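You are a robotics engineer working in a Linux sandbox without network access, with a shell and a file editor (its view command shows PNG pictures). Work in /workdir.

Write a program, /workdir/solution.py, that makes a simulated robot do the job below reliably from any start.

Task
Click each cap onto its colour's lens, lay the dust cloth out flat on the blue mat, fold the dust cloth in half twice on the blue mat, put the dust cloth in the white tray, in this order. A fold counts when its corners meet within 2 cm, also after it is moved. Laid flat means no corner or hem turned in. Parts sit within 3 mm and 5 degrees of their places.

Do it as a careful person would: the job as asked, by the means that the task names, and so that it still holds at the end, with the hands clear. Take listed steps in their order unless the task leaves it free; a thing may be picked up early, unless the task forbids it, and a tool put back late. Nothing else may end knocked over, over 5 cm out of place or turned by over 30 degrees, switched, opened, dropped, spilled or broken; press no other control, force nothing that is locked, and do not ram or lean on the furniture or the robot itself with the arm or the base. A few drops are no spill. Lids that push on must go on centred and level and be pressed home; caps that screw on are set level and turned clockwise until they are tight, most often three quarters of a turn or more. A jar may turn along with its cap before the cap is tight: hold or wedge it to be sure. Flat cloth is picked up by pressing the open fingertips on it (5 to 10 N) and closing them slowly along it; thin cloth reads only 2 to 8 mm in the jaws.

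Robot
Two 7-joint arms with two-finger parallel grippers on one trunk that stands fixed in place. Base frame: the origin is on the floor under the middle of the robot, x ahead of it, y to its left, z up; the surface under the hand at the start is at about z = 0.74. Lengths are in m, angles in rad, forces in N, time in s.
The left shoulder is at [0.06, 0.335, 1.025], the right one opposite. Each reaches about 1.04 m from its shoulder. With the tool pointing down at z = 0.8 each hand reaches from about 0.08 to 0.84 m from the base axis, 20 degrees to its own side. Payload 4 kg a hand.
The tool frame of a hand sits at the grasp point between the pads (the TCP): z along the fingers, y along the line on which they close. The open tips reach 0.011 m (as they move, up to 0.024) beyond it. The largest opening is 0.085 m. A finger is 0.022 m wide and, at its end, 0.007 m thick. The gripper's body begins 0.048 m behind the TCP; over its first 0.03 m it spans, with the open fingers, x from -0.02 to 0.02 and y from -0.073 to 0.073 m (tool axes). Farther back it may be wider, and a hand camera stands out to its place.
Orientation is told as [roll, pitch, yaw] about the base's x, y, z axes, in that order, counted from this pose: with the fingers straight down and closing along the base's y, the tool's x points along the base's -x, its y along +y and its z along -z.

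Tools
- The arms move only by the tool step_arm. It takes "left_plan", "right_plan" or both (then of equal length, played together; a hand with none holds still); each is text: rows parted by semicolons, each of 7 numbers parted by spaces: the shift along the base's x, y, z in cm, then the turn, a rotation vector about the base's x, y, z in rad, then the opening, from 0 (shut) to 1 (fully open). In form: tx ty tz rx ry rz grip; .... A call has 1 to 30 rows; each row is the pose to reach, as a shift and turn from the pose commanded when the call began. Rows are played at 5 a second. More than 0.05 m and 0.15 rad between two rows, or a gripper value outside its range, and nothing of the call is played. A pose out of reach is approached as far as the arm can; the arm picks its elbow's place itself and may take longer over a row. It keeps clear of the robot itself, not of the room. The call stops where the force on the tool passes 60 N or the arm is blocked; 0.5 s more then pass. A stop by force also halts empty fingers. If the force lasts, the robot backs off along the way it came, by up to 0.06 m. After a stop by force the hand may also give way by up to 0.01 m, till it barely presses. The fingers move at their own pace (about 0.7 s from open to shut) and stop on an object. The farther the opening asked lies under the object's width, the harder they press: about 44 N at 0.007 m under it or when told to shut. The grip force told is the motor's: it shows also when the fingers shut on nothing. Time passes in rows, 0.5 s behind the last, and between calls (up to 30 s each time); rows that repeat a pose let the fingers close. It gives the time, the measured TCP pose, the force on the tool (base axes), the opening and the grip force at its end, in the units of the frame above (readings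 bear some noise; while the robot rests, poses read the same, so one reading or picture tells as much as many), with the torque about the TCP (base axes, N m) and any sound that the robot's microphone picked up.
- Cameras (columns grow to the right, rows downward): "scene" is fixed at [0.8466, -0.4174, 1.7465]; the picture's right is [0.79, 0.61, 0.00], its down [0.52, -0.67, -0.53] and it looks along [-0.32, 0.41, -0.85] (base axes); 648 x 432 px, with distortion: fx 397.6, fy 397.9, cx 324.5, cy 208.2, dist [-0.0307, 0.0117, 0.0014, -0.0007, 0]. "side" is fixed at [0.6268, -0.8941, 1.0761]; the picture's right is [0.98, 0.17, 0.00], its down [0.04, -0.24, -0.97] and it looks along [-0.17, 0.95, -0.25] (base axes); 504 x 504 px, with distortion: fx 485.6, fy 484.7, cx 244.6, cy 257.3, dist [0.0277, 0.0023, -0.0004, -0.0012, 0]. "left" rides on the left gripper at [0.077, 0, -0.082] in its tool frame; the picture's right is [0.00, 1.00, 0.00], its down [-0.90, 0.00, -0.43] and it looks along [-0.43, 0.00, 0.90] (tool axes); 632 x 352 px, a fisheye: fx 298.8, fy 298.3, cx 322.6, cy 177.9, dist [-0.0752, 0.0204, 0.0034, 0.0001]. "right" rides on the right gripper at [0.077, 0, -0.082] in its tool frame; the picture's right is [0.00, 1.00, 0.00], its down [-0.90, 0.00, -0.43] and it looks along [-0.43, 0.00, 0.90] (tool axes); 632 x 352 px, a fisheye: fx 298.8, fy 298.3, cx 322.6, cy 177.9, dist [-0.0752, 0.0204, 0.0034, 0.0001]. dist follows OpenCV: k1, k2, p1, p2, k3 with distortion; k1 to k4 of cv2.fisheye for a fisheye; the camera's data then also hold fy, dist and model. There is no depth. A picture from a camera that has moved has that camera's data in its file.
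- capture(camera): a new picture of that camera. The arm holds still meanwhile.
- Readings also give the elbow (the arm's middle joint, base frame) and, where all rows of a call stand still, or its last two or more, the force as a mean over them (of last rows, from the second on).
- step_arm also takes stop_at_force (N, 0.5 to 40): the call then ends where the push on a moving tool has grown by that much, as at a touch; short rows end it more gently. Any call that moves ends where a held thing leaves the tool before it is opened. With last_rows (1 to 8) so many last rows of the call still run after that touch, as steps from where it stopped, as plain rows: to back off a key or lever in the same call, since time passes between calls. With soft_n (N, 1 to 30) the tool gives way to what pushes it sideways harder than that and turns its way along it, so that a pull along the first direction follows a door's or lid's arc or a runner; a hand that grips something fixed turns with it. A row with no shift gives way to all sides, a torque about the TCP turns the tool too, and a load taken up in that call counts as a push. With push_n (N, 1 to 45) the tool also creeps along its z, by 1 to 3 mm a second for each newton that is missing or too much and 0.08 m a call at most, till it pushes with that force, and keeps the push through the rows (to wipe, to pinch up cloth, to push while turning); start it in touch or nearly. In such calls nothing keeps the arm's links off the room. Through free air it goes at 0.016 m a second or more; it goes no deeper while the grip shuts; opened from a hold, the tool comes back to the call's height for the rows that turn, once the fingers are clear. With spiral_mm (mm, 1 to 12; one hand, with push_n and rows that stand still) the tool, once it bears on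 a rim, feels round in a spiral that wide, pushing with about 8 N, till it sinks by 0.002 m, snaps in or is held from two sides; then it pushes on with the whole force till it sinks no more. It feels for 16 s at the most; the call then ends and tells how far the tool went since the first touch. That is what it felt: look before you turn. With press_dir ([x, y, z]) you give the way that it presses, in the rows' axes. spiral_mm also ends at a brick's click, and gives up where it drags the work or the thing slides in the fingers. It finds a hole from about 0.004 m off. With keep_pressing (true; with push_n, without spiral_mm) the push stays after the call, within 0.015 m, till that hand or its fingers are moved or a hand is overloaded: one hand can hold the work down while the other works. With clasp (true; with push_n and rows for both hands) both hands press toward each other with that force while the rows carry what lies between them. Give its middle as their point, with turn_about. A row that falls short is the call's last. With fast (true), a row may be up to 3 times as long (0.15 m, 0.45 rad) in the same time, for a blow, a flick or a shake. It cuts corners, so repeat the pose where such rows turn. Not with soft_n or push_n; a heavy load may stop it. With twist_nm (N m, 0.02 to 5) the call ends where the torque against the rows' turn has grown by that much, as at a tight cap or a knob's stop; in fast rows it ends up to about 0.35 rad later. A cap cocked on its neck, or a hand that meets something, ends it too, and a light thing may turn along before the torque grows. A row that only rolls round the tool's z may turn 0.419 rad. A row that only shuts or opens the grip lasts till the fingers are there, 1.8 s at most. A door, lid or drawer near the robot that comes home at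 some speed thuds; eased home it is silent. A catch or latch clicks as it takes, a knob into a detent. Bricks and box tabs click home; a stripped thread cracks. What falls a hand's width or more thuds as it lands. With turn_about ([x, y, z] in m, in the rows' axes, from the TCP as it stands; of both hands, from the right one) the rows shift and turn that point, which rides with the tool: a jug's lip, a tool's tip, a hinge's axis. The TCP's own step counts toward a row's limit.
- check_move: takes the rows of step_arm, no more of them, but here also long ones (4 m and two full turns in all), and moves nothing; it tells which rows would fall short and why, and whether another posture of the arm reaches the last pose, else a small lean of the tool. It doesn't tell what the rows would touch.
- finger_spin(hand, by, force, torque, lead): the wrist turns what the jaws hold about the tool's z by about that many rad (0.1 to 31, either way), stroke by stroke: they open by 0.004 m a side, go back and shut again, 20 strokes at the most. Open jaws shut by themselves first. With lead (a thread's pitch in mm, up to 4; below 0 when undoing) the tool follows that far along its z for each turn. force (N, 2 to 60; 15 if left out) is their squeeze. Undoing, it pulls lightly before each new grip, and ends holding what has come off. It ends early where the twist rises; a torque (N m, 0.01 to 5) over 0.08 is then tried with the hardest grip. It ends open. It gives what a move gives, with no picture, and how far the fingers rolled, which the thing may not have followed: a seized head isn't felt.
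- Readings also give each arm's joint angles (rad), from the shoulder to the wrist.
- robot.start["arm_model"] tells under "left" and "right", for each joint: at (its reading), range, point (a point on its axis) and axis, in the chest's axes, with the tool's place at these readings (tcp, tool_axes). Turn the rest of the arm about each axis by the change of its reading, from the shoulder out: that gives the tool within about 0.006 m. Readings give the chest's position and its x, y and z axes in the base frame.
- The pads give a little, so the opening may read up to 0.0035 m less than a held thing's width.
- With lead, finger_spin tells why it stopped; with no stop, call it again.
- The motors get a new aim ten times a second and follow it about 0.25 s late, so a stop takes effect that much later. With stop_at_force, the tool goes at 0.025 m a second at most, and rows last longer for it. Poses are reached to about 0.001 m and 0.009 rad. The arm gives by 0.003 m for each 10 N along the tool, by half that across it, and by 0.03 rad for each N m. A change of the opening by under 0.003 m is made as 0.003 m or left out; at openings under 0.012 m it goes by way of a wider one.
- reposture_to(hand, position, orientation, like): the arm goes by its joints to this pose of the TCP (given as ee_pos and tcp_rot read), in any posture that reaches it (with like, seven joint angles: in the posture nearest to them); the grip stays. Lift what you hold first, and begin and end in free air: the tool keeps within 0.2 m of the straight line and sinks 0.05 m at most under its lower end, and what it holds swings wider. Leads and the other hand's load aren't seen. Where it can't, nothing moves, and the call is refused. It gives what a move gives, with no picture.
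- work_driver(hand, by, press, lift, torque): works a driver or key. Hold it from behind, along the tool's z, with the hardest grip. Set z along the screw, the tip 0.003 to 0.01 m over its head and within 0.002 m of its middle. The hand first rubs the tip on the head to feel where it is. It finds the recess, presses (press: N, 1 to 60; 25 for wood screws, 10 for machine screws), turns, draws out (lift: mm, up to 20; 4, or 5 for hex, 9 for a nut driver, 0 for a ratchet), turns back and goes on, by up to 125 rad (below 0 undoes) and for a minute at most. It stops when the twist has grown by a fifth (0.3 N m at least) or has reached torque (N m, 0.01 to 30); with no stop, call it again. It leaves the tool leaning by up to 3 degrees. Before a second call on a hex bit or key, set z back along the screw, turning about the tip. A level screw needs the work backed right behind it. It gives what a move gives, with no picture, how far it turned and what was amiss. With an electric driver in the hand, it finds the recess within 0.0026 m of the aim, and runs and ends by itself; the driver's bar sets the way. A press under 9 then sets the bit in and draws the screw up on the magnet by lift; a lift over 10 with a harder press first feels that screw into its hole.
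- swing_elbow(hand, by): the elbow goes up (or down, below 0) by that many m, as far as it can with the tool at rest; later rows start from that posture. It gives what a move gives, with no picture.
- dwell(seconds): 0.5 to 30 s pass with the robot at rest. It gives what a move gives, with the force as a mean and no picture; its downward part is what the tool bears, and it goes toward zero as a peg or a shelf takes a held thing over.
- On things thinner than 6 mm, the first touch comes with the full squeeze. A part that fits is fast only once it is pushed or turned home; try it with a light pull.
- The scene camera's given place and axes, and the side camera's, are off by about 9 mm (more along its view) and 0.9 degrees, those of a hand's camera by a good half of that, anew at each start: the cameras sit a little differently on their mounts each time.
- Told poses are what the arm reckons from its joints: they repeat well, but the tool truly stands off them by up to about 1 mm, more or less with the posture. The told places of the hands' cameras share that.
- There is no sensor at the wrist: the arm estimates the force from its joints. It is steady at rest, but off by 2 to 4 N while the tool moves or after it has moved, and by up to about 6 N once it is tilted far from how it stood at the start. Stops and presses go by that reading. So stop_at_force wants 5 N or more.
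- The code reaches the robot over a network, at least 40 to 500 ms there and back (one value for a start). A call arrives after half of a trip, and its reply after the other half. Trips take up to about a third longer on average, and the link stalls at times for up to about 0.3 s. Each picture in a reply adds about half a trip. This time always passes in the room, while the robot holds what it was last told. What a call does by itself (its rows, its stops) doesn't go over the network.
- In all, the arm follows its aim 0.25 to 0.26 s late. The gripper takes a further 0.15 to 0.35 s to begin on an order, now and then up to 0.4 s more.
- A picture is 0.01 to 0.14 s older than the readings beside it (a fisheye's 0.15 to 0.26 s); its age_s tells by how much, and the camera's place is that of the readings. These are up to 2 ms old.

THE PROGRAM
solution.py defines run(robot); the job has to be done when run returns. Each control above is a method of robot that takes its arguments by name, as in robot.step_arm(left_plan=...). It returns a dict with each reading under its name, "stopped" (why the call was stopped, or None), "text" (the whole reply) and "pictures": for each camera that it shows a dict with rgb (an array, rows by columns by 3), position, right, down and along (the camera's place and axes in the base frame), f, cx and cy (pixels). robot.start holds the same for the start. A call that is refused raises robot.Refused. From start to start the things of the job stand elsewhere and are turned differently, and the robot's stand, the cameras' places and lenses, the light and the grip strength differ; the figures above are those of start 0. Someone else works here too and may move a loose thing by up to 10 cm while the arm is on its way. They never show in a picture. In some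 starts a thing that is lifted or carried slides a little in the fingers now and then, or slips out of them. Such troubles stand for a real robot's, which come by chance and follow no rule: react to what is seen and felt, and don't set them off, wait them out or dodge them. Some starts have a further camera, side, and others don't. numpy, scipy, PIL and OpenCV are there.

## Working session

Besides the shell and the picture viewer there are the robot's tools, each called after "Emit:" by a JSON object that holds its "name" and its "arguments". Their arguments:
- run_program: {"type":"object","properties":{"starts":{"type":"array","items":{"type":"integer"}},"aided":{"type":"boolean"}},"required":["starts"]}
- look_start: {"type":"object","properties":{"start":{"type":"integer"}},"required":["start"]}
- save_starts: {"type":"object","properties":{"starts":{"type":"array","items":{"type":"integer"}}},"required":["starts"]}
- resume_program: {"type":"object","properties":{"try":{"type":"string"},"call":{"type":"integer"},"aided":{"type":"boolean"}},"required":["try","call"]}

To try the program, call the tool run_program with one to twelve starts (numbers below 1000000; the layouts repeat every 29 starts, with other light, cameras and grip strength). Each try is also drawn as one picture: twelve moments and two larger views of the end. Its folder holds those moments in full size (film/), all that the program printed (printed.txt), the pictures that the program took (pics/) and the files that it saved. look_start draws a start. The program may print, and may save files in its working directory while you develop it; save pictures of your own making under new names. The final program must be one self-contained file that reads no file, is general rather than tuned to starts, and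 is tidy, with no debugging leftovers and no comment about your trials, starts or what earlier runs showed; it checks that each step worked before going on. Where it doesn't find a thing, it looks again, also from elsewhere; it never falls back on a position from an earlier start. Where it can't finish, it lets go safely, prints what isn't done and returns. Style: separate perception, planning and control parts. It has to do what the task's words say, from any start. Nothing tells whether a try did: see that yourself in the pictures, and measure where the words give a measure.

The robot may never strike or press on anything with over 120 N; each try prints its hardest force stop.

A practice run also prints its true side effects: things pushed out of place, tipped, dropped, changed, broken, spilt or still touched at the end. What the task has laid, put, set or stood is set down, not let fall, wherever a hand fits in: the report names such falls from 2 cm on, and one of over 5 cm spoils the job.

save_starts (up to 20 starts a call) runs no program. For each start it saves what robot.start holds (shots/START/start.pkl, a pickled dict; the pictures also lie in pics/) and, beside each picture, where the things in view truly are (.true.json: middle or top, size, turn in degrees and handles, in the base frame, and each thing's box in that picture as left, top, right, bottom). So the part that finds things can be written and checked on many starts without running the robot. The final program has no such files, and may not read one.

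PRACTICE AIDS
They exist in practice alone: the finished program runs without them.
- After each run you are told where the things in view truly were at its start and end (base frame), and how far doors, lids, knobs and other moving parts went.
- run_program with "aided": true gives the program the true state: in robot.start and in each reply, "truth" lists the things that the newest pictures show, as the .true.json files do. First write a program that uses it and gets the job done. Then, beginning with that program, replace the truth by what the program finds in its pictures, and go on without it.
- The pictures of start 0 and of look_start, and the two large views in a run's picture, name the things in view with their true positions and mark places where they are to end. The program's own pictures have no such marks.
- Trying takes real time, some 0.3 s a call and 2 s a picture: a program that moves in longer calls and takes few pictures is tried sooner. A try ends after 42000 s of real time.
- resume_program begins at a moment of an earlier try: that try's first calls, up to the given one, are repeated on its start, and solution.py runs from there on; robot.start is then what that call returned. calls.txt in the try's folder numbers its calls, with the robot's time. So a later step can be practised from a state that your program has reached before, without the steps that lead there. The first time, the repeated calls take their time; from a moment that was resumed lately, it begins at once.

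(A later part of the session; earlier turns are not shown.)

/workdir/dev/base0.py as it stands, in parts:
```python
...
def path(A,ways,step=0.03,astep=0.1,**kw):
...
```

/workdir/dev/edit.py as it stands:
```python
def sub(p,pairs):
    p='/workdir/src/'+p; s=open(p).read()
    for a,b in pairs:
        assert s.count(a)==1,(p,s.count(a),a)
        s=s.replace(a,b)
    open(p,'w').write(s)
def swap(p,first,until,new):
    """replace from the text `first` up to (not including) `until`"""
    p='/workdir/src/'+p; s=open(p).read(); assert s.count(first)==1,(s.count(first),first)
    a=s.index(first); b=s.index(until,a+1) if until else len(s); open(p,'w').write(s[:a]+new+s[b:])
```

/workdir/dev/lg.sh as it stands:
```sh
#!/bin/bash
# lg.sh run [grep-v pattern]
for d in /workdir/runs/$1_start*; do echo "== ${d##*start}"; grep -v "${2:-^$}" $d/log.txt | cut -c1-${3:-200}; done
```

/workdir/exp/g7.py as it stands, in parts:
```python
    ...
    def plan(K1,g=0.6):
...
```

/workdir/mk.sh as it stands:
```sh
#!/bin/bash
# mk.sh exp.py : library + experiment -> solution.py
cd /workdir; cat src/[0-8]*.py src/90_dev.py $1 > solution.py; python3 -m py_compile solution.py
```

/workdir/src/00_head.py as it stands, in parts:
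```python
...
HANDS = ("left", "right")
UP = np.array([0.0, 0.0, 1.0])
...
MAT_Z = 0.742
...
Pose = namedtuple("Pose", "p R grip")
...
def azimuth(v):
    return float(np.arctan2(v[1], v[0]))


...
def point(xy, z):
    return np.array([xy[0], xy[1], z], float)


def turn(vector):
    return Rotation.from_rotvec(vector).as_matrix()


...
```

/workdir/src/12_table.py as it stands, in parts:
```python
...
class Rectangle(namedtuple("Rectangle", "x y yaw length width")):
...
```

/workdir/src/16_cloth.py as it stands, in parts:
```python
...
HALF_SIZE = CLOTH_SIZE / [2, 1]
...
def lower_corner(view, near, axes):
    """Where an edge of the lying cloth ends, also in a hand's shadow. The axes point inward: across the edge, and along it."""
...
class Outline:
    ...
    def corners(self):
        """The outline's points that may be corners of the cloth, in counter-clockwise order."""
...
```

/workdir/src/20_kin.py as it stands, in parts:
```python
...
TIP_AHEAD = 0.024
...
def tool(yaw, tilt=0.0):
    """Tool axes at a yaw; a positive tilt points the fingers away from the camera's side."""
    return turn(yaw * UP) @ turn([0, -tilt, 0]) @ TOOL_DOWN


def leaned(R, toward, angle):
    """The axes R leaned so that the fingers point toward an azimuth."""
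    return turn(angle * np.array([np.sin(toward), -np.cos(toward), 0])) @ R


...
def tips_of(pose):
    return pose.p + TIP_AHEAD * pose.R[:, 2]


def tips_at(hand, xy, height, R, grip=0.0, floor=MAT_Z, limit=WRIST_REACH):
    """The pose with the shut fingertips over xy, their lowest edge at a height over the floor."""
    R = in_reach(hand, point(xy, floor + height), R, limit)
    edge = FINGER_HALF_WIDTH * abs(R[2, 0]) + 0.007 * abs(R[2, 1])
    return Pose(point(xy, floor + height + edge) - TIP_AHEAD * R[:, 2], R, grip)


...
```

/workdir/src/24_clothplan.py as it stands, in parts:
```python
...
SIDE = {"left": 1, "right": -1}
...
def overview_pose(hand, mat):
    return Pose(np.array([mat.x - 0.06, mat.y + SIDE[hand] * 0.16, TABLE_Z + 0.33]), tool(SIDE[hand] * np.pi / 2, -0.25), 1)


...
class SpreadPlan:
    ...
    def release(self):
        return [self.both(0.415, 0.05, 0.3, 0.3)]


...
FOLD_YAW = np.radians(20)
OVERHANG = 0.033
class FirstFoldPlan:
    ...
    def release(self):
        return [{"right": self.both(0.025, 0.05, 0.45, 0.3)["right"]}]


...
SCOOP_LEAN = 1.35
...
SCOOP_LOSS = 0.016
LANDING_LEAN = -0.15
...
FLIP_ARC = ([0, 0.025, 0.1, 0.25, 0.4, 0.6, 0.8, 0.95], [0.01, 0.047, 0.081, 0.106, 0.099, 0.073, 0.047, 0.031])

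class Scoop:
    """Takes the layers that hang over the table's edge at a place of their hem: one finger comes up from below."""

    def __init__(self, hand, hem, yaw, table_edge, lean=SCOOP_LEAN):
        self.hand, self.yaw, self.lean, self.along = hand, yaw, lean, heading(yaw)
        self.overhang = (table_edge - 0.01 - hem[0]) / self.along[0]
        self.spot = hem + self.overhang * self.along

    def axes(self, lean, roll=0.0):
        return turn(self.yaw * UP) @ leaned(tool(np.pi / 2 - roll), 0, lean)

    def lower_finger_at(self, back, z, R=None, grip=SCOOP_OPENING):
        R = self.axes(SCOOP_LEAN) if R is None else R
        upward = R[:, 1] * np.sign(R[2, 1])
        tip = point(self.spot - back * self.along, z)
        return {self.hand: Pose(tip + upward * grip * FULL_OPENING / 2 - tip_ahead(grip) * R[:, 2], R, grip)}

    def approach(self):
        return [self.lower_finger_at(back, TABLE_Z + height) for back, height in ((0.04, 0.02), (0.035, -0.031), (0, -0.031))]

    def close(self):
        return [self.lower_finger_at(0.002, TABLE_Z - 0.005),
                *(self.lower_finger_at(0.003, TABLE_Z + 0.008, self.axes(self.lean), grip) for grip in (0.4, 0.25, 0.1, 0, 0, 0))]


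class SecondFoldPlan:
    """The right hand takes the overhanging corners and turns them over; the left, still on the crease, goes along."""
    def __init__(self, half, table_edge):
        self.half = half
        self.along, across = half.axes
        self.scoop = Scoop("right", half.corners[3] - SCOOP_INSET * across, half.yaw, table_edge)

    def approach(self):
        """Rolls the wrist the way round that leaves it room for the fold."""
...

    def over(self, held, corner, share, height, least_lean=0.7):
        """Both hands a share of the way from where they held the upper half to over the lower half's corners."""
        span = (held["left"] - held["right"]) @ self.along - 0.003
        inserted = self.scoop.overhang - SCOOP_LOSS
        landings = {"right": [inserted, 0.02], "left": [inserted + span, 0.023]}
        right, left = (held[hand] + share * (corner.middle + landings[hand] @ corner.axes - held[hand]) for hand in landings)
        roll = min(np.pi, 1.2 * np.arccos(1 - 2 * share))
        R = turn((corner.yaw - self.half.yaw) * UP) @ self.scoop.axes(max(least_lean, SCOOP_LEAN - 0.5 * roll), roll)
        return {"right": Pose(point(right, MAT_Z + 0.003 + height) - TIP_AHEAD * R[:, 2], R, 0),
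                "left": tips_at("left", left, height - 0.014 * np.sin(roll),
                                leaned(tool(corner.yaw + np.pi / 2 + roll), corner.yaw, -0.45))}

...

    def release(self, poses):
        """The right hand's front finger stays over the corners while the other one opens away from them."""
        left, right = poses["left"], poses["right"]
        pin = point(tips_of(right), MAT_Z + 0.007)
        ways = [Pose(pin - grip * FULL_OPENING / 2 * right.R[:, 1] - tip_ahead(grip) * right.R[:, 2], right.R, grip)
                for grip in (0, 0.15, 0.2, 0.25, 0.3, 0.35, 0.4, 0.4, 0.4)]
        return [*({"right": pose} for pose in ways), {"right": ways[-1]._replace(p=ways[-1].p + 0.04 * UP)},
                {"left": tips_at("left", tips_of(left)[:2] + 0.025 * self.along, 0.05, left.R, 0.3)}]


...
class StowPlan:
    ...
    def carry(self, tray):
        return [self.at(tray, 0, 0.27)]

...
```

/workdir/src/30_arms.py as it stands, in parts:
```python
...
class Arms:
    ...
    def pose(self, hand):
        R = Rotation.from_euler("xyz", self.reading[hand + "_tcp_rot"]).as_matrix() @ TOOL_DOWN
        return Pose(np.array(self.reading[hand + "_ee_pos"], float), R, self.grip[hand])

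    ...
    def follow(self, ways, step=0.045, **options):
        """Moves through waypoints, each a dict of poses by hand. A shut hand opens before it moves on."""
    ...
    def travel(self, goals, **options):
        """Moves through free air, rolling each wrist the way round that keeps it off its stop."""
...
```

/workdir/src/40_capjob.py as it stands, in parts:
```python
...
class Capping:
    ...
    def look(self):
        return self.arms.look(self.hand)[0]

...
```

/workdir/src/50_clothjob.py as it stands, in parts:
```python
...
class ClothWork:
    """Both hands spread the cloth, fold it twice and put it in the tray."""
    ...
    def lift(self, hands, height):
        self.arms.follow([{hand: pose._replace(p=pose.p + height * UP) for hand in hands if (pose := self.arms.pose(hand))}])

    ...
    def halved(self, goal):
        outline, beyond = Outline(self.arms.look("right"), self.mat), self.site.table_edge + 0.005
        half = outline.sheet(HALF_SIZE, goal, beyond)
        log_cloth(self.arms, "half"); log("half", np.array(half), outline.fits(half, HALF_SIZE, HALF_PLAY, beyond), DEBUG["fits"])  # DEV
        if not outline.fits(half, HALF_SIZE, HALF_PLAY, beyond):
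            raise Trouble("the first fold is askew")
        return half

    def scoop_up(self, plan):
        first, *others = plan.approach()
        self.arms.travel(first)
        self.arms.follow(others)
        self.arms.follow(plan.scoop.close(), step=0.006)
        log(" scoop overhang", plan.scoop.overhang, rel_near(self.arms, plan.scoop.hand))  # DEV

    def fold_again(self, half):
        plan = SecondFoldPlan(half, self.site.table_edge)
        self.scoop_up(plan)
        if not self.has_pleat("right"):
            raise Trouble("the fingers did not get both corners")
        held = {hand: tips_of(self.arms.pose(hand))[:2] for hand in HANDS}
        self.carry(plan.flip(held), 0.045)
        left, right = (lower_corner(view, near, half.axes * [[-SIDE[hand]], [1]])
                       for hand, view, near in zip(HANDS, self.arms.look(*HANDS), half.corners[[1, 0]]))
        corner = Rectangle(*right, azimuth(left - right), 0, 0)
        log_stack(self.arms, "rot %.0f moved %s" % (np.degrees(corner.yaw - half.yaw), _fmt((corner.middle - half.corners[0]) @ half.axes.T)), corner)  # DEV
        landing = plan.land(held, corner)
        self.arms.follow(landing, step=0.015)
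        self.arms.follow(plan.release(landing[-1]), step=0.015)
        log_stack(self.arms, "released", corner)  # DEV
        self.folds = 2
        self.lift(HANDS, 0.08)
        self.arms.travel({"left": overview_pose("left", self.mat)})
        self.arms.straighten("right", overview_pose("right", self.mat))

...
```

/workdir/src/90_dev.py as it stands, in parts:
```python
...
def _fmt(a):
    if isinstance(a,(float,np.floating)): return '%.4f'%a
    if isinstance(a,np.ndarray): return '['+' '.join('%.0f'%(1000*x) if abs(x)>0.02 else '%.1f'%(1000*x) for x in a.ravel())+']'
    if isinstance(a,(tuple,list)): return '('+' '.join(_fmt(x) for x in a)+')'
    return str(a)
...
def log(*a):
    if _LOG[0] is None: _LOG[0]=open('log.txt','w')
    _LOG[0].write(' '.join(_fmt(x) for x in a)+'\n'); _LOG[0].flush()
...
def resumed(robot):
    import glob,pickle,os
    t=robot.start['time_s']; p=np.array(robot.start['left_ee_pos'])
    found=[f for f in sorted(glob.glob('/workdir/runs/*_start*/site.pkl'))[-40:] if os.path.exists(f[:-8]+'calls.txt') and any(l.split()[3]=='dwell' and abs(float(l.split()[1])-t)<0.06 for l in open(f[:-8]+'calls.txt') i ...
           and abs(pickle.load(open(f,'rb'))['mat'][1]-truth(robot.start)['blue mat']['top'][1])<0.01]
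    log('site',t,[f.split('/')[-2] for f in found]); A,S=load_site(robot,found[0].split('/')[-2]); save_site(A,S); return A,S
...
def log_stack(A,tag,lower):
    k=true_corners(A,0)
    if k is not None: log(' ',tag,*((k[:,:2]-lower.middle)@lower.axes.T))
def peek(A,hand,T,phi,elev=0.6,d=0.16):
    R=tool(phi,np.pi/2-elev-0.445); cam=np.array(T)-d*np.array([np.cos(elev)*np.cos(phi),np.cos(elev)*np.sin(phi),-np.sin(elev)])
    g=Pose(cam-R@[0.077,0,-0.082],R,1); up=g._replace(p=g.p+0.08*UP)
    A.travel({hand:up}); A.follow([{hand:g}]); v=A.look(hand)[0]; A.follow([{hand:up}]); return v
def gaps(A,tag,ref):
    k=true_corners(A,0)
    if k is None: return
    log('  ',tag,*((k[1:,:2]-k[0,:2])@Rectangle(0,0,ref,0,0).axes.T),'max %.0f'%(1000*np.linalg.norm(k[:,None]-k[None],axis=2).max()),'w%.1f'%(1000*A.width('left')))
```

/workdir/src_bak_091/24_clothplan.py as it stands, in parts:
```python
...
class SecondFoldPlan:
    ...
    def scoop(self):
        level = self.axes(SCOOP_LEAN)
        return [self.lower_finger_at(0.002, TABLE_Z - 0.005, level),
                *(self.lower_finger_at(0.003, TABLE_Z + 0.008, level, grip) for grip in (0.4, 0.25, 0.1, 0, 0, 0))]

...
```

View /tmp/m.png

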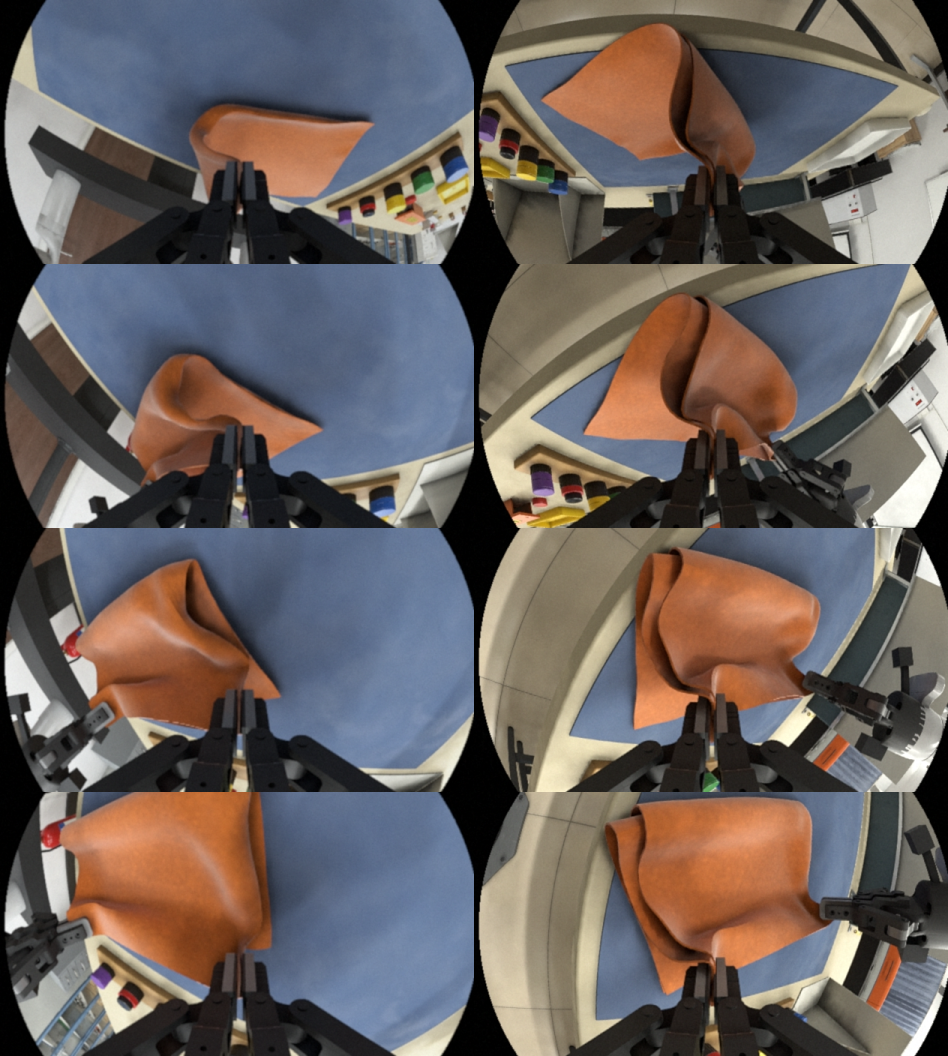

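```bash
cd /workdir && cp -r src src_bak_123 && cat dev/edit.py && python3 - <<'E'
import sys; sys.path.insert(0,'dev')
from edit import *
swap('src/24_clothplan.py','    def over(self, held, corner, share','    def release(self, poses):','''    def note_holds(self, places):
        self.held = {hand: (xy - self.corner.middle) @ self.corner.axes.T for hand, xy in places.items()}

    def note_corners(self, left, right):
        """The lower half is dragged a little by the upper one; the hands' way goes by where its corners are."""
        self.corner = Rectangle(*right, azimuth(left - right), 0, 0)

    def over(self, share, height, least_lean=0.7):
        """Both hands a share of the way from where they held the upper half to over the lower half's corners."""
        corner, held = self.corner, self.held
        inserted = self.scoop.overhang - SCOOP_LOSS
        landings = {"right": [inserted, TUNE["ry"]], "left": [inserted + held["left"][0] - held["right"][0] - 0.003 + TUNE["lx"], TUNE["ly"]]}
        right, left = (corner.middle + (held[hand] + share * (landings[hand] - held[hand])) @ corner.axes for hand in landings)
        roll = min(np.pi, 1.2 * np.arccos(1 - 2 * share))
        R = turn((corner.yaw - self.scoop.yaw) * UP) @ self.scoop.axes(max(least_lean, SCOOP_LEAN - 0.5 * roll), roll)
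        return {"right": Pose(point(right, MAT_Z + 0.003 + height) - TIP_AHEAD * R[:, 2], R, 0),
                "left": tips_at("left", left, height - 0.014 * np.sin(roll),
                                leaned(tool(corner.yaw + np.pi / 2 + roll), corner.yaw, -0.45))}

    def flip(self, first, last):
        """A part of the arc, between two angles."""
        return [self.over(share, np.interp(share, FLIP_ARC[0], TUNE["arc"]))
                for share in (1 - np.cos(np.arange(first, last + 0.01, 0.135))) / 2]

    def land(self):
        return [self.over(1, 0.022, 0.5), self.over(1, 0.009, LANDING_LEAN)]

''')
sub('src/24_clothplan.py',[('''        self.half = half
        self.along, across = half.axes
''','''        self.along, across = half.axes
        self.corner = Rectangle(*half.corners[0], half.yaw, 0, 0)
        self.held = None
'''),('''

class Scoop:''','''
TUNE = dict(ry=0.02, ly=0.023, lx=0.0, arc=FLIP_ARC[1])


class Scoop:''')])
swap('src/50_clothjob.py','        held = {hand: tips_of','        self.arms.follow(landing','''        plan.note_holds({hand: tips_of(self.arms.pose(hand))[:2] for hand in HANDS})
        for first, last in ((0, 1.485), (1.755, 2.7)):
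            self.carry(plan.flip(first, last), 0.045)
            plan.note_corners(*(lower_corner(view, near, half.axes * [[-SIDE[hand]], [1]])
                                for hand, view, near in zip(HANDS, self.arms.look(*HANDS), half.corners[[1, 0]])))
            log_stack(self.arms, "rot %.0f moved %s" % (np.degrees(plan.corner.yaw - half.yaw), _fmt((plan.corner.middle - half.corners[0]) @ half.axes.T)), plan.corner)  # DEV
        landing = plan.land()
''')
sub('src/50_clothjob.py',[('"released", corner)','"released", plan.corner)')])
E
cat > exp/r20.py <<'E'
def half_goal(S):
    o=np.array([S.table_edge-OVERHANG,min(0.15,S.mat.y+0.17)]); return Rectangle(*(o+HALF_SIZE*[0.5,-0.5]@Rectangle(0,0,FOLD_YAW,0,0).axes),FOLD_YAW,*HALF_SIZE)
def see(W,plan,half):
    plan.note_corners(*(lower_corner(view,near,half.axes*[[-SIDE[hand]],[1]]) for hand,view,near in zip(HANDS,W.arms.look(*HANDS),half.corners[[1,0]])))
    log_stack(W.arms,"rot %.0f moved %s"%(np.degrees(plan.corner.yaw-half.yaw),_fmt((plan.corner.middle-half.corners[0])@half.axes.T)),plan.corner)
def run(robot):
    A,S=resumed(robot); W=ClothWork(A,S)
    try:
        half=W.halved(half_goal(S)); plan=SecondFoldPlan(half,S.table_edge); W.scoop_up(plan)
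        plan.note_holds({h:tips_of(A.pose(h))[:2] for h in HANDS}); log('held',*plan.held.values()); A.look('scene')
        A.follow(plan.flip(0,0.54)); A.look('scene','left','right'); A.follow(plan.flip(0.675,1.485)); see(W,plan,half)
        A.follow(plan.flip(1.755,2.7)); see(W,plan,half); corner=plan.corner
        landing=plan.land()
        A.follow(landing[:1],step=0.015); A.look('right'); log_stack(A,'land1',corner); A.follow(landing[1:],step=0.015); A.look('right'); log_stack(A,'land2',corner)
        rel_=plan.release(landing[-1]); A.follow(rel_[:-2],step=0.015); A.look('right'); log_stack(A,'opened',corner);  A.follow(rel_[-2:],step=0.015); A.look('right'); log_stack(A,'up',corner); gaps(A,'END',corner.yaw)
        W.lift(HANDS,0.08); A.travel({"left":overview_pose("left",S.mat)}); peek(A,'right',point(corner.middle+[0.01,0.02]@corner.axes,0.75),corner.yaw+np.pi,0.5,0.2)
    except Exception as t:
        import traceback; log('CRASH',traceback.format_exc()[-600:])
E
./mk.sh exp/r20.py
```

```text
def sub(p,pairs):
    p='/workdir/src/'+p; s=open(p).read()
    for a,b in pairs:
        assert s.count(a)==1,(p,s.count(a),a)
        s=s.replace(a,b)
    open(p,'w').write(s)
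def swap(p,first,until,new):
    """replace from the text `first` up to (not including) `until`"""
    p='/workdir/src/'+p; s=open(p).read(); assert s.count(first)==1,(s.count(first),first)
    a=s.index(first); b=s.index(until,a+1) if until else len(s); open(p,'w').write(s[:a]+new+s[b:])Traceback (most recent call last):
  File "<stdin>", line 3, in <module>
  File "/workdir/dev/edit.py", line 9, in swap
    p='/workdir/src/'+p; s=open(p).read(); assert s.count(first)==1,(s.count(first),first)
                           ~~~~^^^
FileNotFoundError: [Errno 2] No such file or directory: '/workdir/src/src/24_clothplan.py'
```

Emit:
{"name": "resume_program", "arguments": {"try": "122_start26", "call": 249, "aided": true}}

```text
start 26: the program ran to its end; ended at 389 s after 6 calls; force stops 0; side effects: lc cloth is still touched; picture: runs/124_start26/film.png
truly, at the start (base frame, m): purple lens cap middle [0.732, -0.282, 0.746], turned 120.0 degrees; red lens cap middle [0.648, -0.287, 0.746], turned -174.0 degrees; yellow lens cap middle [0.447, -0.266, 0.746], turned -52.0 degrees; green lens cap middle [0.497, -0.421, 0.746], turned 167.0 degrees; blue lens cap middle [0.566, -0.297, 0.746], turned -166.0 degrees; dust cloth middle [0.639, 0.078, 0.751], its own corners [[0.485, -0.102, 0.743], [0.642, -0.056, 0.743], [0.8, 0.25, 0.761], [0.658, 0.205, 0.743]], 39% lying open; blue mat top [0.675, 0.09, 0.742], turned -90.0 degrees; white tray top [0.68, 0.485, 0.744], turned -87.0 degrees; chamber cover middle [0.58, -0.47, 0.757], turned -90.0 degrees
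truly, at the end (base frame, m): purple lens cap middle [0.503, -0.22, 0.776], turned 114.0 degrees; red lens cap middle [0.607, -0.371, 0.746], turned -178.0 degrees; yellow lens cap middle [0.611, -0.22, 0.79], turned -39.0 degrees; green lens cap middle [0.67, -0.22, 0.778], turned -130.0 degrees; blue lens cap middle [0.733, -0.22, 0.786], turned -169.0 degrees; dust cloth middle [0.537, 0.04, 0.745], its own corners [[0.501, -0.133, 0.744], [0.398, 0.141, 0.753], [0.396, 0.144, 0.754], [0.501, -0.133, 0.746]], 52% lying open; blue mat top [0.675, 0.09, 0.742], turned -90.0 degrees; white tray top [0.68, 0.485, 0.744], turned -87.0 degrees; white tray middle [0.68, 0.485, 0.755], turned -87.0 degrees
```

Emit:
{"name": "resume_program", "arguments": {"try": "122_start23", "call": 229, "aided": true}}

```text
start 23: the program ran to its end; ended at 423 s after 6 calls; force stops 0; side effects: lc cloth is still touched; picture: runs/125_start23/film.png
truly, at the start (base frame, m): purple lens cap middle [0.77, -0.499, 0.746], turned 80.0 degrees; red lens cap middle [0.753, -0.433, 0.746], turned 13.0 degrees; yellow lens cap middle [0.481, -0.471, 0.746], turned -97.0 degrees; green lens cap middle [0.671, -0.453, 0.746], turned 61.0 degrees; blue lens cap middle [0.569, -0.453, 0.746], turned -61.0 degrees; dust cloth middle [0.667, -0.033, 0.751], its own corners [[0.587, -0.256, 0.743], [0.718, -0.159, 0.743], [0.754, 0.185, 0.762], [0.638, 0.092, 0.743]], 38% lying open; blue mat top [0.675, -0.06, 0.742], turned -90.0 degrees; white tray top [0.698, 0.343, 0.744], turned -88.0 degrees; chamber cover middle [0.58, -0.62, 0.757], turned -90.0 degrees; scrap tray middle [0.72, -0.62, 0.751], turned -90.0 degrees
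truly, at the end (base frame, m): purple lens cap middle [0.503, -0.37, 0.776], turned 91.0 degrees; red lens cap middle [0.555, -0.37, 0.782], turned 24.0 degrees; yellow lens cap middle [0.611, -0.37, 0.79], turned -120.0 degrees; green lens cap middle [0.67, -0.37, 0.778], turned 44.0 degrees; blue lens cap middle [0.733, -0.37, 0.786], turned 17.0 degrees; dust cloth middle [0.536, 0.001, 0.745], its own corners [[0.5, -0.172, 0.744], [0.398, 0.103, 0.751], [0.398, 0.104, 0.752], [0.499, -0.171, 0.745]], 52% lying open; blue mat top [0.675, -0.06, 0.742], turned -90.0 degrees; white tray top [0.698, 0.343, 0.744], turned -88.0 degrees; white tray middle [0.698, 0.343, 0.755], turned -88.0 degrees
```

Emit:
{"name": "resume_program", "arguments": {"try": "122_start3", "call": 197, "aided": true}}

```text
start 3: the program ran to its end; ended at 317 s after 6 calls; force stops 0; side effects: lc cloth is still touched; picture: runs/126_start3/film.png
truly, at the start (base frame, m): purple lens cap middle [0.68, -0.404, 0.746], turned -147.0 degrees; red lens cap middle [0.59, -0.352, 0.746], turned 109.0 degrees; yellow lens cap middle [0.658, -0.336, 0.746], turned -20.0 degrees; green lens cap middle [0.749, -0.363, 0.746], turned -108.0 degrees; blue lens cap middle [0.487, -0.395, 0.746], turned -19.0 degrees; dust cloth middle [0.631, 0.083, 0.751], its own corners [[0.51, -0.122, 0.743], [0.657, -0.049, 0.743], [0.758, 0.28, 0.761], [0.627, 0.211, 0.743]], 38% lying open; blue mat top [0.675, 0.04, 0.742], turned -90.0 degrees; white tray top [0.673, 0.436, 0.744], turned -91.0 degrees; chamber cover middle [0.58, -0.52, 0.757], turned -90.0 degrees; scrap tray middle [0.72, -0.52, 0.751], turned -90.0 degrees
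truly, at the end (base frame, m): purple lens cap middle [0.503, -0.27, 0.776], turned -118.0 degrees; red lens cap middle [0.555, -0.27, 0.782], turned 125.0 degrees; yellow lens cap middle [0.611, -0.27, 0.79], turned 26.0 degrees; green lens cap middle [0.67, -0.27, 0.778], turned -92.0 degrees; blue lens cap middle [0.733, -0.27, 0.786], turned 50.0 degrees; dust cloth middle [0.536, 0.039, 0.745], its own corners [[0.502, -0.133, 0.744], [0.398, 0.141, 0.752], [0.395, 0.142, 0.754], [0.501, -0.134, 0.746]], 52% lying open; blue mat top [0.675, 0.04, 0.742], turned -90.0 degrees; white tray top [0.673, 0.436, 0.744], turned -91.0 degrees; white tray middle [0.673, 0.436, 0.755], turned -91.0 degrees
```

Emit:
{"name": "resume_program", "arguments": {"try": "122_start20", "call": 215, "aided": true}}

```text
start 20: the program ran to its end; ended at 456 s after 6 calls; force stops 0; side effects: lc cloth is still touched; picture: runs/127_start20/film.png
truly, at the start (base frame, m): purple lens cap middle [0.679, -0.394, 0.746], turned -60.0 degrees; red lens cap middle [0.584, -0.353, 0.746], turned -91.0 degrees; yellow lens cap middle [0.474, -0.479, 0.746], turned 30.0 degrees; green lens cap middle [0.746, -0.381, 0.746], turned 132.0 degrees; blue lens cap middle [0.493, -0.363, 0.746], turned -162.0 degrees; dust cloth middle [0.616, 0.021, 0.751], its own corners [[0.486, -0.178, 0.743], [0.635, -0.114, 0.743], [0.755, 0.211, 0.76], [0.618, 0.148, 0.743]], 39% lying open; blue mat top [0.675, 0.04, 0.742], turned -90.0 degrees; white tray top [0.613, 0.445, 0.744], turned -89.0 degrees; chamber cover middle [0.58, -0.52, 0.757], turned -90.0 degrees; scrap tray middle [0.72, -0.52, 0.751], turned -90.0 degrees
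truly, at the end (base frame, m): purple lens cap middle [0.503, -0.27, 0.776], turned -37.0 degrees; red lens cap middle [0.555, -0.27, 0.782], turned -125.0 degrees; yellow lens cap middle [0.611, -0.27, 0.79], turned 7.0 degrees; green lens cap middle [0.67, -0.27, 0.778], turned 160.0 degrees; blue lens cap middle [0.733, -0.27, 0.786], turned -83.0 degrees; dust cloth middle [0.538, 0.04, 0.745], its own corners [[0.502, -0.137, 0.744], [0.401, 0.141, 0.751], [0.397, 0.142, 0.753], [0.504, -0.134, 0.746]], 52% lying open; blue mat top [0.675, 0.04, 0.742], turned -90.0 degrees; white tray top [0.613, 0.445, 0.744], turned -89.0 degrees; white tray middle [0.613, 0.445, 0.755], turned -89.0 degrees
```

```bash
cd /workdir && python3 - <<'E'
import sys; sys.path.insert(0,'dev')
from edit import *
swap('24_clothplan.py','    def over(self, held, corner, share','    def release(self, poses):','''    def note_holds(self, places):
        self.held = {hand: (xy - self.corner.middle) @ self.corner.axes.T for hand, xy in places.items()}

    def note_corners(self, left, right):
        """The lower half is dragged a little by the upper one; the hands' way goes by where its corners are."""
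        self.corner = Rectangle(*right, azimuth(left - right), 0, 0)

    def over(self, share, height, least_lean=0.7):
        """Both hands a share of the way from where they held the upper half to over the lower half's corners."""
        corner, held = self.corner, self.held
        inserted = self.scoop.overhang - SCOOP_LOSS
        landings = {"right": [inserted, TUNE["ry"]], "left": [inserted + held["left"][0] - held["right"][0] - 0.003 + TUNE["lx"], TUNE["ly"]]}
        right, left = (corner.middle + (held[hand] + share * (landings[hand] - held[hand])) @ corner.axes for hand in landings)
        roll = min(np.pi, 1.2 * np.arccos(1 - 2 * share))
        R = turn((corner.yaw - self.scoop.yaw) * UP) @ self.scoop.axes(max(least_lean, SCOOP_LEAN - 0.5 * roll), roll)
        return {"right": Pose(point(right, MAT_Z + 0.003 + height) - TIP_AHEAD * R[:, 2], R, 0),
                "left": tips_at("left", left, height - 0.014 * np.sin(roll),
                                leaned(tool(corner.yaw + np.pi / 2 + roll), corner.yaw, -0.45))}

    def flip(self, first, last):
        """A part of the arc, between two angles."""
        return [self.over(share, np.interp(share, FLIP_ARC[0], TUNE["arc"]))
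                for share in (1 - np.cos(np.arange(first, last + 0.01, 0.135))) / 2]

    def land(self):
        return [self.over(1, 0.022, 0.5), self.over(1, 0.009, LANDING_LEAN)]

''')
sub('24_clothplan.py',[('''        self.half = half
        self.along, across = half.axes
''','''        self.along, across = half.axes
        self.corner = Rectangle(*half.corners[0], half.yaw, 0, 0)
        self.held = None
'''),('''

class Scoop:''','''
TUNE = dict(ry=0.02, ly=0.023, lx=0.0, arc=FLIP_ARC[1])


class Scoop:''')])
swap('50_clothjob.py','        held = {hand: tips_of','        self.arms.follow(landing','''        plan.note_holds({hand: tips_of(self.arms.pose(hand))[:2] for hand in HANDS})
        for first, last in ((0, 1.485), (1.755, 2.7)):
            self.carry(plan.flip(first, last), 0.045)
            plan.note_corners(*(lower_corner(view, near, half.axes * [[-SIDE[hand]], [1]])
                                for hand, view, near in zip(HANDS, self.arms.look(*HANDS), half.corners[[1, 0]])))
            log_stack(self.arms, "rot %.0f moved %s" % (np.degrees(plan.corner.yaw - half.yaw), _fmt((plan.corner.middle - half.corners[0]) @ half.axes.T)), plan.corner)  # DEV
        landing = plan.land()
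''')
sub('50_clothjob.py',[('"released", corner)','"released", plan.corner)')])
E
./mk.sh exp/r20.py && cd dev && python3 - <<'E'
from lib import *
half=Rectangle(.535,.041,.404,.198,.301); p=SecondFoldPlan(half,0.432); p.note_holds({'left':np.array([.55,.19]),'right':np.array([.42,.15])}); print(p.held,len(p.flip(0,1.485)),len(p.flip(1.755,2.7)),len(p.release(p.land()[-1])))
E
```

```text
{'left': array([0.17136426, 0.28160841]), 'right': array([0.03610581, 0.2959315 ])} 12 8 11
```

Emit:
{"name": "resume_program", "arguments": {"try": "124_start26", "call": 249, "aided": true}}

```text
start 26: the program ran to its end; ended at 437 s after 40 calls; force stops 0; side effects: none; picture: runs/128_start26/film.png
truly, at the start (base frame, m): purple lens cap middle [0.732, -0.282, 0.746], turned 120.0 degrees; red lens cap middle [0.648, -0.287, 0.746], turned -174.0 degrees; yellow lens cap middle [0.447, -0.266, 0.746], turned -52.0 degrees; green lens cap middle [0.497, -0.421, 0.746], turned 167.0 degrees; blue lens cap middle [0.566, -0.297, 0.746], turned -166.0 degrees; dust cloth middle [0.639, 0.078, 0.751], its own corners [[0.485, -0.102, 0.743], [0.642, -0.056, 0.743], [0.8, 0.25, 0.761], [0.658, 0.205, 0.743]], 39% lying open; blue mat top [0.675, 0.09, 0.742], turned -90.0 degrees; white tray top [0.68, 0.485, 0.744], turned -87.0 degrees; chamber cover middle [0.58, -0.47, 0.757], turned -90.0 degrees
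truly, at the end (base frame, m): purple lens cap middle [0.503, -0.22, 0.776], turned 114.0 degrees; red lens cap middle [0.607, -0.371, 0.746], turned -178.0 degrees; yellow lens cap middle [0.611, -0.22, 0.79], turned -39.0 degrees; green lens cap middle [0.67, -0.22, 0.778], turned -130.0 degrees; blue lens cap middle [0.733, -0.22, 0.786], turned -169.0 degrees; dust cloth middle [0.547, -0.053, 0.748], its own corners [[0.526, -0.166, 0.744], [0.523, -0.159, 0.749], [0.531, -0.163, 0.747], [0.526, -0.165, 0.746]], 26% lying open; blue mat top [0.675, 0.09, 0.742], turned -90.0 degrees; white tray top [0.68, 0.485, 0.744], turned -87.0 degrees; chamber cover middle [0.58, -0.47, 0.757], turned -90.0 degrees; white tray middle [0.68, 0.485, 0.755], turned -87.0 degrees; scrap tray middle [0.72, -0.47, 0.751], turned -90.0 degrees
```

Emit:
{"name": "resume_program", "arguments": {"try": "125_start23", "call": 229, "aided": true}}

```text
start 23: the program ran to its end; ended at 475 s after 40 calls; force stops 0; side effects: none; picture: runs/129_start23/film.png
truly, at the start (base frame, m): purple lens cap middle [0.77, -0.499, 0.746], turned 80.0 degrees; red lens cap middle [0.753, -0.433, 0.746], turned 13.0 degrees; yellow lens cap middle [0.481, -0.471, 0.746], turned -97.0 degrees; green lens cap middle [0.671, -0.453, 0.746], turned 61.0 degrees; blue lens cap middle [0.569, -0.453, 0.746], turned -61.0 degrees; dust cloth middle [0.667, -0.033, 0.751], its own corners [[0.587, -0.256, 0.743], [0.718, -0.159, 0.743], [0.754, 0.185, 0.762], [0.638, 0.092, 0.743]], 38% lying open; blue mat top [0.675, -0.06, 0.742], turned -90.0 degrees; white tray top [0.698, 0.343, 0.744], turned -88.0 degrees; chamber cover middle [0.58, -0.62, 0.757],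 turned -90.0 degrees; scrap tray middle [0.72, -0.62, 0.751], turned -90.0 degrees
truly, at the end (base frame, m): purple lens cap middle [0.503, -0.37, 0.776], turned 91.0 degrees; red lens cap middle [0.555, -0.37, 0.782], turned 24.0 degrees; yellow lens cap middle [0.611, -0.37, 0.79], turned -120.0 degrees; green lens cap middle [0.67, -0.37, 0.778], turned 44.0 degrees; blue lens cap middle [0.733, -0.37, 0.786], turned 17.0 degrees; dust cloth middle [0.555, -0.074, 0.748], its own corners [[0.485, -0.168, 0.744], [0.494, -0.169, 0.747], [0.499, -0.172, 0.746], [0.485, -0.166, 0.745]], 27% lying open; blue mat top [0.675, -0.06, 0.742], turned -90.0 degrees; white tray middle [0.698, 0.343, 0.755], turned -88.0 degrees
```

Emit:
{"name": "resume_program", "arguments": {"try": "126_start3", "call": 197, "aided": true}}

```text
start 3: the program ran to its end; ended at 363 s after 40 calls; force stops 0; side effects: none; picture: runs/130_start3/film.png
truly, at the start (base frame, m): purple lens cap middle [0.68, -0.404, 0.746], turned -147.0 degrees; red lens cap middle [0.59, -0.352, 0.746], turned 109.0 degrees; yellow lens cap middle [0.658, -0.336, 0.746], turned -20.0 degrees; green lens cap middle [0.749, -0.363, 0.746], turned -108.0 degrees; blue lens cap middle [0.487, -0.395, 0.746], turned -19.0 degrees; dust cloth middle [0.631, 0.083, 0.751], its own corners [[0.51, -0.122, 0.743], [0.657, -0.049, 0.743], [0.758, 0.28, 0.761], [0.627, 0.211, 0.743]], 38% lying open; blue mat top [0.675, 0.04, 0.742], turned -90.0 degrees; white tray top [0.673, 0.436, 0.744], turned -91.0 degrees; chamber cover middle [0.58, -0.52, 0.757], turned -90.0 degrees; scrap tray middle [0.72, -0.52, 0.751], turned -90.0 degrees
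truly, at the end (base frame, m): purple lens cap middle [0.503, -0.27, 0.776], turned -118.0 degrees; red lens cap middle [0.555, -0.27, 0.782], turned 125.0 degrees; yellow lens cap middle [0.611, -0.27, 0.79], turned 26.0 degrees; green lens cap middle [0.67, -0.27, 0.778], turned -92.0 degrees; blue lens cap middle [0.733, -0.27, 0.786], turned 50.0 degrees; dust cloth middle [0.568, -0.032, 0.748], its own corners [[0.502, -0.127, 0.744], [0.496, -0.122, 0.747], [0.513, -0.127, 0.746], [0.501, -0.127, 0.746]], 26% lying open; blue mat top [0.675, 0.04, 0.742], turned -90.0 degrees; white tray top [0.673, 0.436, 0.744], turned -91.0 degrees; white tray middle [0.673, 0.436, 0.755], turned -91.0 degrees; chamber cover middle [0.579, -0.523, 0.757], turned -90.0 degrees
```

Emit:
{"name": "resume_program", "arguments": {"try": "127_start20", "call": 215, "aided": true}}

```text
start 20: the program ran to its end; ended at 513 s after 40 calls; force stops 0; side effects: none; picture: runs/131_start20/film.png
truly, at the start (base frame, m): purple lens cap middle [0.679, -0.394, 0.746], turned -60.0 degrees; red lens cap middle [0.584, -0.353, 0.746], turned -91.0 degrees; yellow lens cap middle [0.474, -0.479, 0.746], turned 30.0 degrees; green lens cap middle [0.746, -0.381, 0.746], turned 132.0 degrees; blue lens cap middle [0.493, -0.363, 0.746], turned -162.0 degrees; dust cloth middle [0.616, 0.021, 0.751], its own corners [[0.486, -0.178, 0.743], [0.635, -0.114, 0.743], [0.755, 0.211, 0.76], [0.618, 0.148, 0.743]], 39% lying open; blue mat top [0.675, 0.04, 0.742], turned -90.0 degrees; white tray top [0.613, 0.445, 0.744], turned -89.0 degrees; chamber cover middle [0.58, -0.52, 0.757], turned -90.0 degrees; scrap tray middle [0.72, -0.52, 0.751],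 turned -90.0 degrees
truly, at the end (base frame, m): purple lens cap middle [0.503, -0.27, 0.776], turned -37.0 degrees; red lens cap middle [0.555, -0.27, 0.782], turned -125.0 degrees; yellow lens cap middle [0.611, -0.27, 0.79], turned 7.0 degrees; green lens cap middle [0.67, -0.27, 0.778], turned 160.0 degrees; blue lens cap middle [0.733, -0.27, 0.786], turned -83.0 degrees; dust cloth middle [0.548, -0.051, 0.748], its own corners [[0.525, -0.165, 0.744], [0.524, -0.162, 0.755], [0.534, -0.162, 0.746], [0.526, -0.161, 0.745]], 27% lying open; blue mat top [0.675, 0.04, 0.742], turned -90.0 degrees; white tray top [0.613, 0.445, 0.744], turned -89.0 degrees; white tray middle [0.613, 0.445, 0.755], turned -89.0 degrees; chamber cover middle [0.58, -0.52, 0.757], turned -90.0 degrees
```

```bash
cd /workdir && for r in 128 129 130 131; do dev/lg.sh $r "^site\|CLOTH\|^half" 150; done
```

```text
== 26
 scoop overhang 0.0354 (r c1 w2.9 [-11.1 0.1 -19.0])
held [193 274] [32 285]
  rot 7 moved [-2.6 1.1] [0.9 -0.9] [45 155] [45 154] [0.9 -0.9]
  rot 14 moved [3.7 -15.0] [-0.9 -3.1] [8.9 36] [7.5 36] [-1.5 -3.9]
  land1 [-1.5 -15.3] [11.2 7.8] [9.8 7.6] [-1.5 -15.3]
  land2 [-4.5 -19.3] [23 7.2] [23 7.2] [-3.7 -19.9]
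  opened [0.1 -22] [-1.8 8.9] [-1.8 8.9] [1.5 -21]
  up [0.8 -22] [2.7 -14.7] [6.6 -23] [1.5 -21]
   END [1.9 7.4] [5.8 -0.7] [0.6 0.8] max 9 w25.9
  STEP t=433.0  (right hand out of reach, approached as far as the arm can: row 12 (row 12: joint 6 at its end (1 is at the shoulder); short by 0.004 
  STEP t=436.6  (right hand out of reach, approached as far as the arm can: row 1 (row 1: joint 5, 6 at its end (1 is at the shoulder); short by 0.018
CRASH                                                  ~~~~^^^^^^^^^^^^^^^^^^^^^^^^^^^^^^^^^^^^^^^^^^^^^^^^^^^^^^^^^^^^^^^^^^^^^^^^^^^^^^^^^^^^^^
  File "solution.py", line 1993, in peek
    A.travel({hand:up}); A.follow([{hand:g}]); v=A.look(hand)[0]; A.follow([{hand:up}]); return v
                                                                  ~~~~~~~~^^^^^^^^^^^^^
  File "solution.py", line 1285, in follow
    self.play(rows, **options)
    ~~~~~~~~~^^^^^^^^^^^^^^^^^
  File "solution.py", line 1268, in play
    raise Trouble("an arm could not go on")
<run_path>.Trouble: an arm could not go on

== 23
 scoop overhang 0.0350 (r c1 w2.7 [-12.8 0.1 -19.1])
held [191 274] [32 285]
  rot -4 moved [-2.5 13.0] [1.4 -1.0] [15.3 150] [16.9 149] [0.7 0.2]
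  rot -3 moved [-1.7 11.1] [-0.3 -1.1] [5.4 23] [5.4 23] [0.1 -0.1]
  land1 [-9.3 3.3] [9.5 8.1] [9.5 8.1] [-9.6 5.5]
  land2 [-15.3 4.4] [23 8.4] [22 8.7] [-15.6 6.6]
  opened [-11.0 1.7] [-2.6 7.2] [-2.7 4.0] [-9.9 4.5]
  up [-10.6 2.7] [-2.5 -1.3] [1.2 -5.9] [-9.9 4.5]
   END [8.1 -4.0] [11.8 -8.5] [0.7 1.9] max 15 w25.7
  STEP t=470.7  (right hand out of reach, approached as far as the arm can: row 12 (row 12: joint 6 at its end (1 is at the shoulder); short by 0.004 
  STEP t=474.9  (right hand out of reach, approached as far as the arm can: row 1 (row 1: joint 6 at its end (1 is at the shoulder); short by 0.031 m 
CRASH                                                  ~~~~^^^^^^^^^^^^^^^^^^^^^^^^^^^^^^^^^^^^^^^^^^^^^^^^^^^^^^^^^^^^^^^^^^^^^^^^^^^^^^^^^^^^^^
  File "solution.py", line 1993, in peek
    A.travel({hand:up}); A.follow([{hand:g}]); v=A.look(hand)[0]; A.follow([{hand:up}]); return v
                                                                  ~~~~~~~~^^^^^^^^^^^^^
  File "solution.py", line 1285, in follow
    self.play(rows, **options)
    ~~~~~~~~~^^^^^^^^^^^^^^^^^
  File "solution.py", line 1268, in play
    raise Trouble("an arm could not go on")
<run_path>.Trouble: an arm could not go on

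== 3
 scoop overhang 0.0332 (r c1 w2.4 [-11.8 0.4 -18.2])
held [191 275] [29 284]
  rot -4 moved [-0.8 12.1] [2.4 -0.2] [10.4 151] [10.1 150] [0.2 -0.6]
  rot -5 moved [0.4 12.4] [0.5 0.6] [2.8 21] [1.1 22] [-0.7 -0.1]
  land1 [0.5 0.6] [8.0 7.6] [6.7 10.1] [-0.7 -0.1]
  land2 [-3.9 -0.1] [22 8.5] [20 10.0] [-3.9 -0.1]
  opened [-2.0 -0.7] [1.4 6.6] [2.0 5.3] [-2.6 0.5]
  up [4.7 -2.9] [0.5 3.7] [15.2 -6.2] [3.7 -2.6]
   END [-4.2 6.6] [10.5 -3.3] [-1.0 0.3] max 18 w25.1
  STEP t=357.6  (right hand out of reach, approached as far as the arm can: row 12 (row 12: joint 6 at its end (1 is at the shoulder); short by 0.002 
  STEP t=362.5  (right hand out of reach, approached as far as the arm can: row 1 (row 1: joint 6 at its end (1 is at the shoulder); short by 0.011 m 
CRASH                                                  ~~~~^^^^^^^^^^^^^^^^^^^^^^^^^^^^^^^^^^^^^^^^^^^^^^^^^^^^^^^^^^^^^^^^^^^^^^^^^^^^^^^^^^^^^^
  File "solution.py", line 1993, in peek
    A.travel({hand:up}); A.follow([{hand:g}]); v=A.look(hand)[0]; A.follow([{hand:up}]); return v
                                                                  ~~~~~~~~^^^^^^^^^^^^^
  File "solution.py", line 1285, in follow
    self.play(rows, **options)
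    ~~~~~~~~~^^^^^^^^^^^^^^^^^
  File "solution.py", line 1268, in play
    raise Trouble("an arm could not go on")
<run_path>.Trouble: an arm could not go on

== 20
 scoop overhang 0.0360 (r c1 w2.5 [-12.9 -0.3 -16.5])
held [194 273] [32 284]
  rot 5 moved [-5.5 1.9] [1.1 -3.5] [46 156] [43 156] [3.9 -0.5]
  rot 14 moved [2.1 -18.3] [-1.3 -2.7] [10.1 37] [8.8 41] [2.0 -0.2]
  land1 [-0.4 -14.8] [12.6 5.5] [10.7 9.5] [2.8 -12.2]
  land2 [-2.3 -17.1] [25 4.9] [25 8.5] [1.0 -14.6]
  opened [1.9 -16.6] [1.1 6.8] [2.3 8.4] [5.2 -14.0]
  up [2.7 -17.2] [3.8 -14.2] [11.7 -20] [6.0 -14.6]
   END [1.0 3.0] [9.0 -3.1] [3.2 2.6] max 13 w25.5
  STEP t=508.5  (right hand out of reach, approached as far as the arm can: row 12 (row 12: joint 5, 6 at its end (1 is at the shoulder); short by 0.0
  STEP t=513.0  (right hand out of reach, approached as far as the arm can: row 1 (row 1: joint 5, 6 at its end (1 is at the shoulder); short by 0.037
CRASH                                                  ~~~~^^^^^^^^^^^^^^^^^^^^^^^^^^^^^^^^^^^^^^^^^^^^^^^^^^^^^^^^^^^^^^^^^^^^^^^^^^^^^^^^^^^^^^
  File "solution.py", line 1993, in peek
    A.travel({hand:up}); A.follow([{hand:g}]); v=A.look(hand)[0]; A.follow([{hand:up}]); return v
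                                                                  ~~~~~~~~^^^^^^^^^^^^^
  File "solution.py", line 1285, in follow
    self.play(rows, **options)
    ~~~~~~~~~^^^^^^^^^^^^^^^^^
  File "solution.py", line 1268, in play
    raise Trouble("an arm could not go on")
<run_path>.Trouble: an arm could not go on
```

```bash
cd /workdir/dev && cat > t2.py <<'E'
from lib import *
rows=[]
for r in sys.argv[2:]:
    cam=sys.argv[1].split(':')[0]; idx=[int(k) for k in sys.argv[1].split(':')[1].split(',')]
    fs=sorted(glob.glob(glob.glob(f'/workdir/runs/{r}_start*')[0]+f'/pics/*_{cam}.png'))
    rows.append(np.hstack([cv2.resize(cv2.imread(fs[k])[:300,110:530],(315,225),interpolation=cv2.INTER_AREA) for k in idx]))
cv2.imwrite('/tmp/m.png',np.vstack(rows))
E
python3 t2.py right:-8,-7,-6,-4 128 131 129 130; cp /tmp/m.png /tmp/m1.png; python3 t2.py left:-3,-2,-1 128 131 129 130; python3 -c "
import cv2,numpy as np
cv2.imwrite('/tmp/m2.png',cv2.imread('/tmp/m.png'))"
```

```text
(no output)
```

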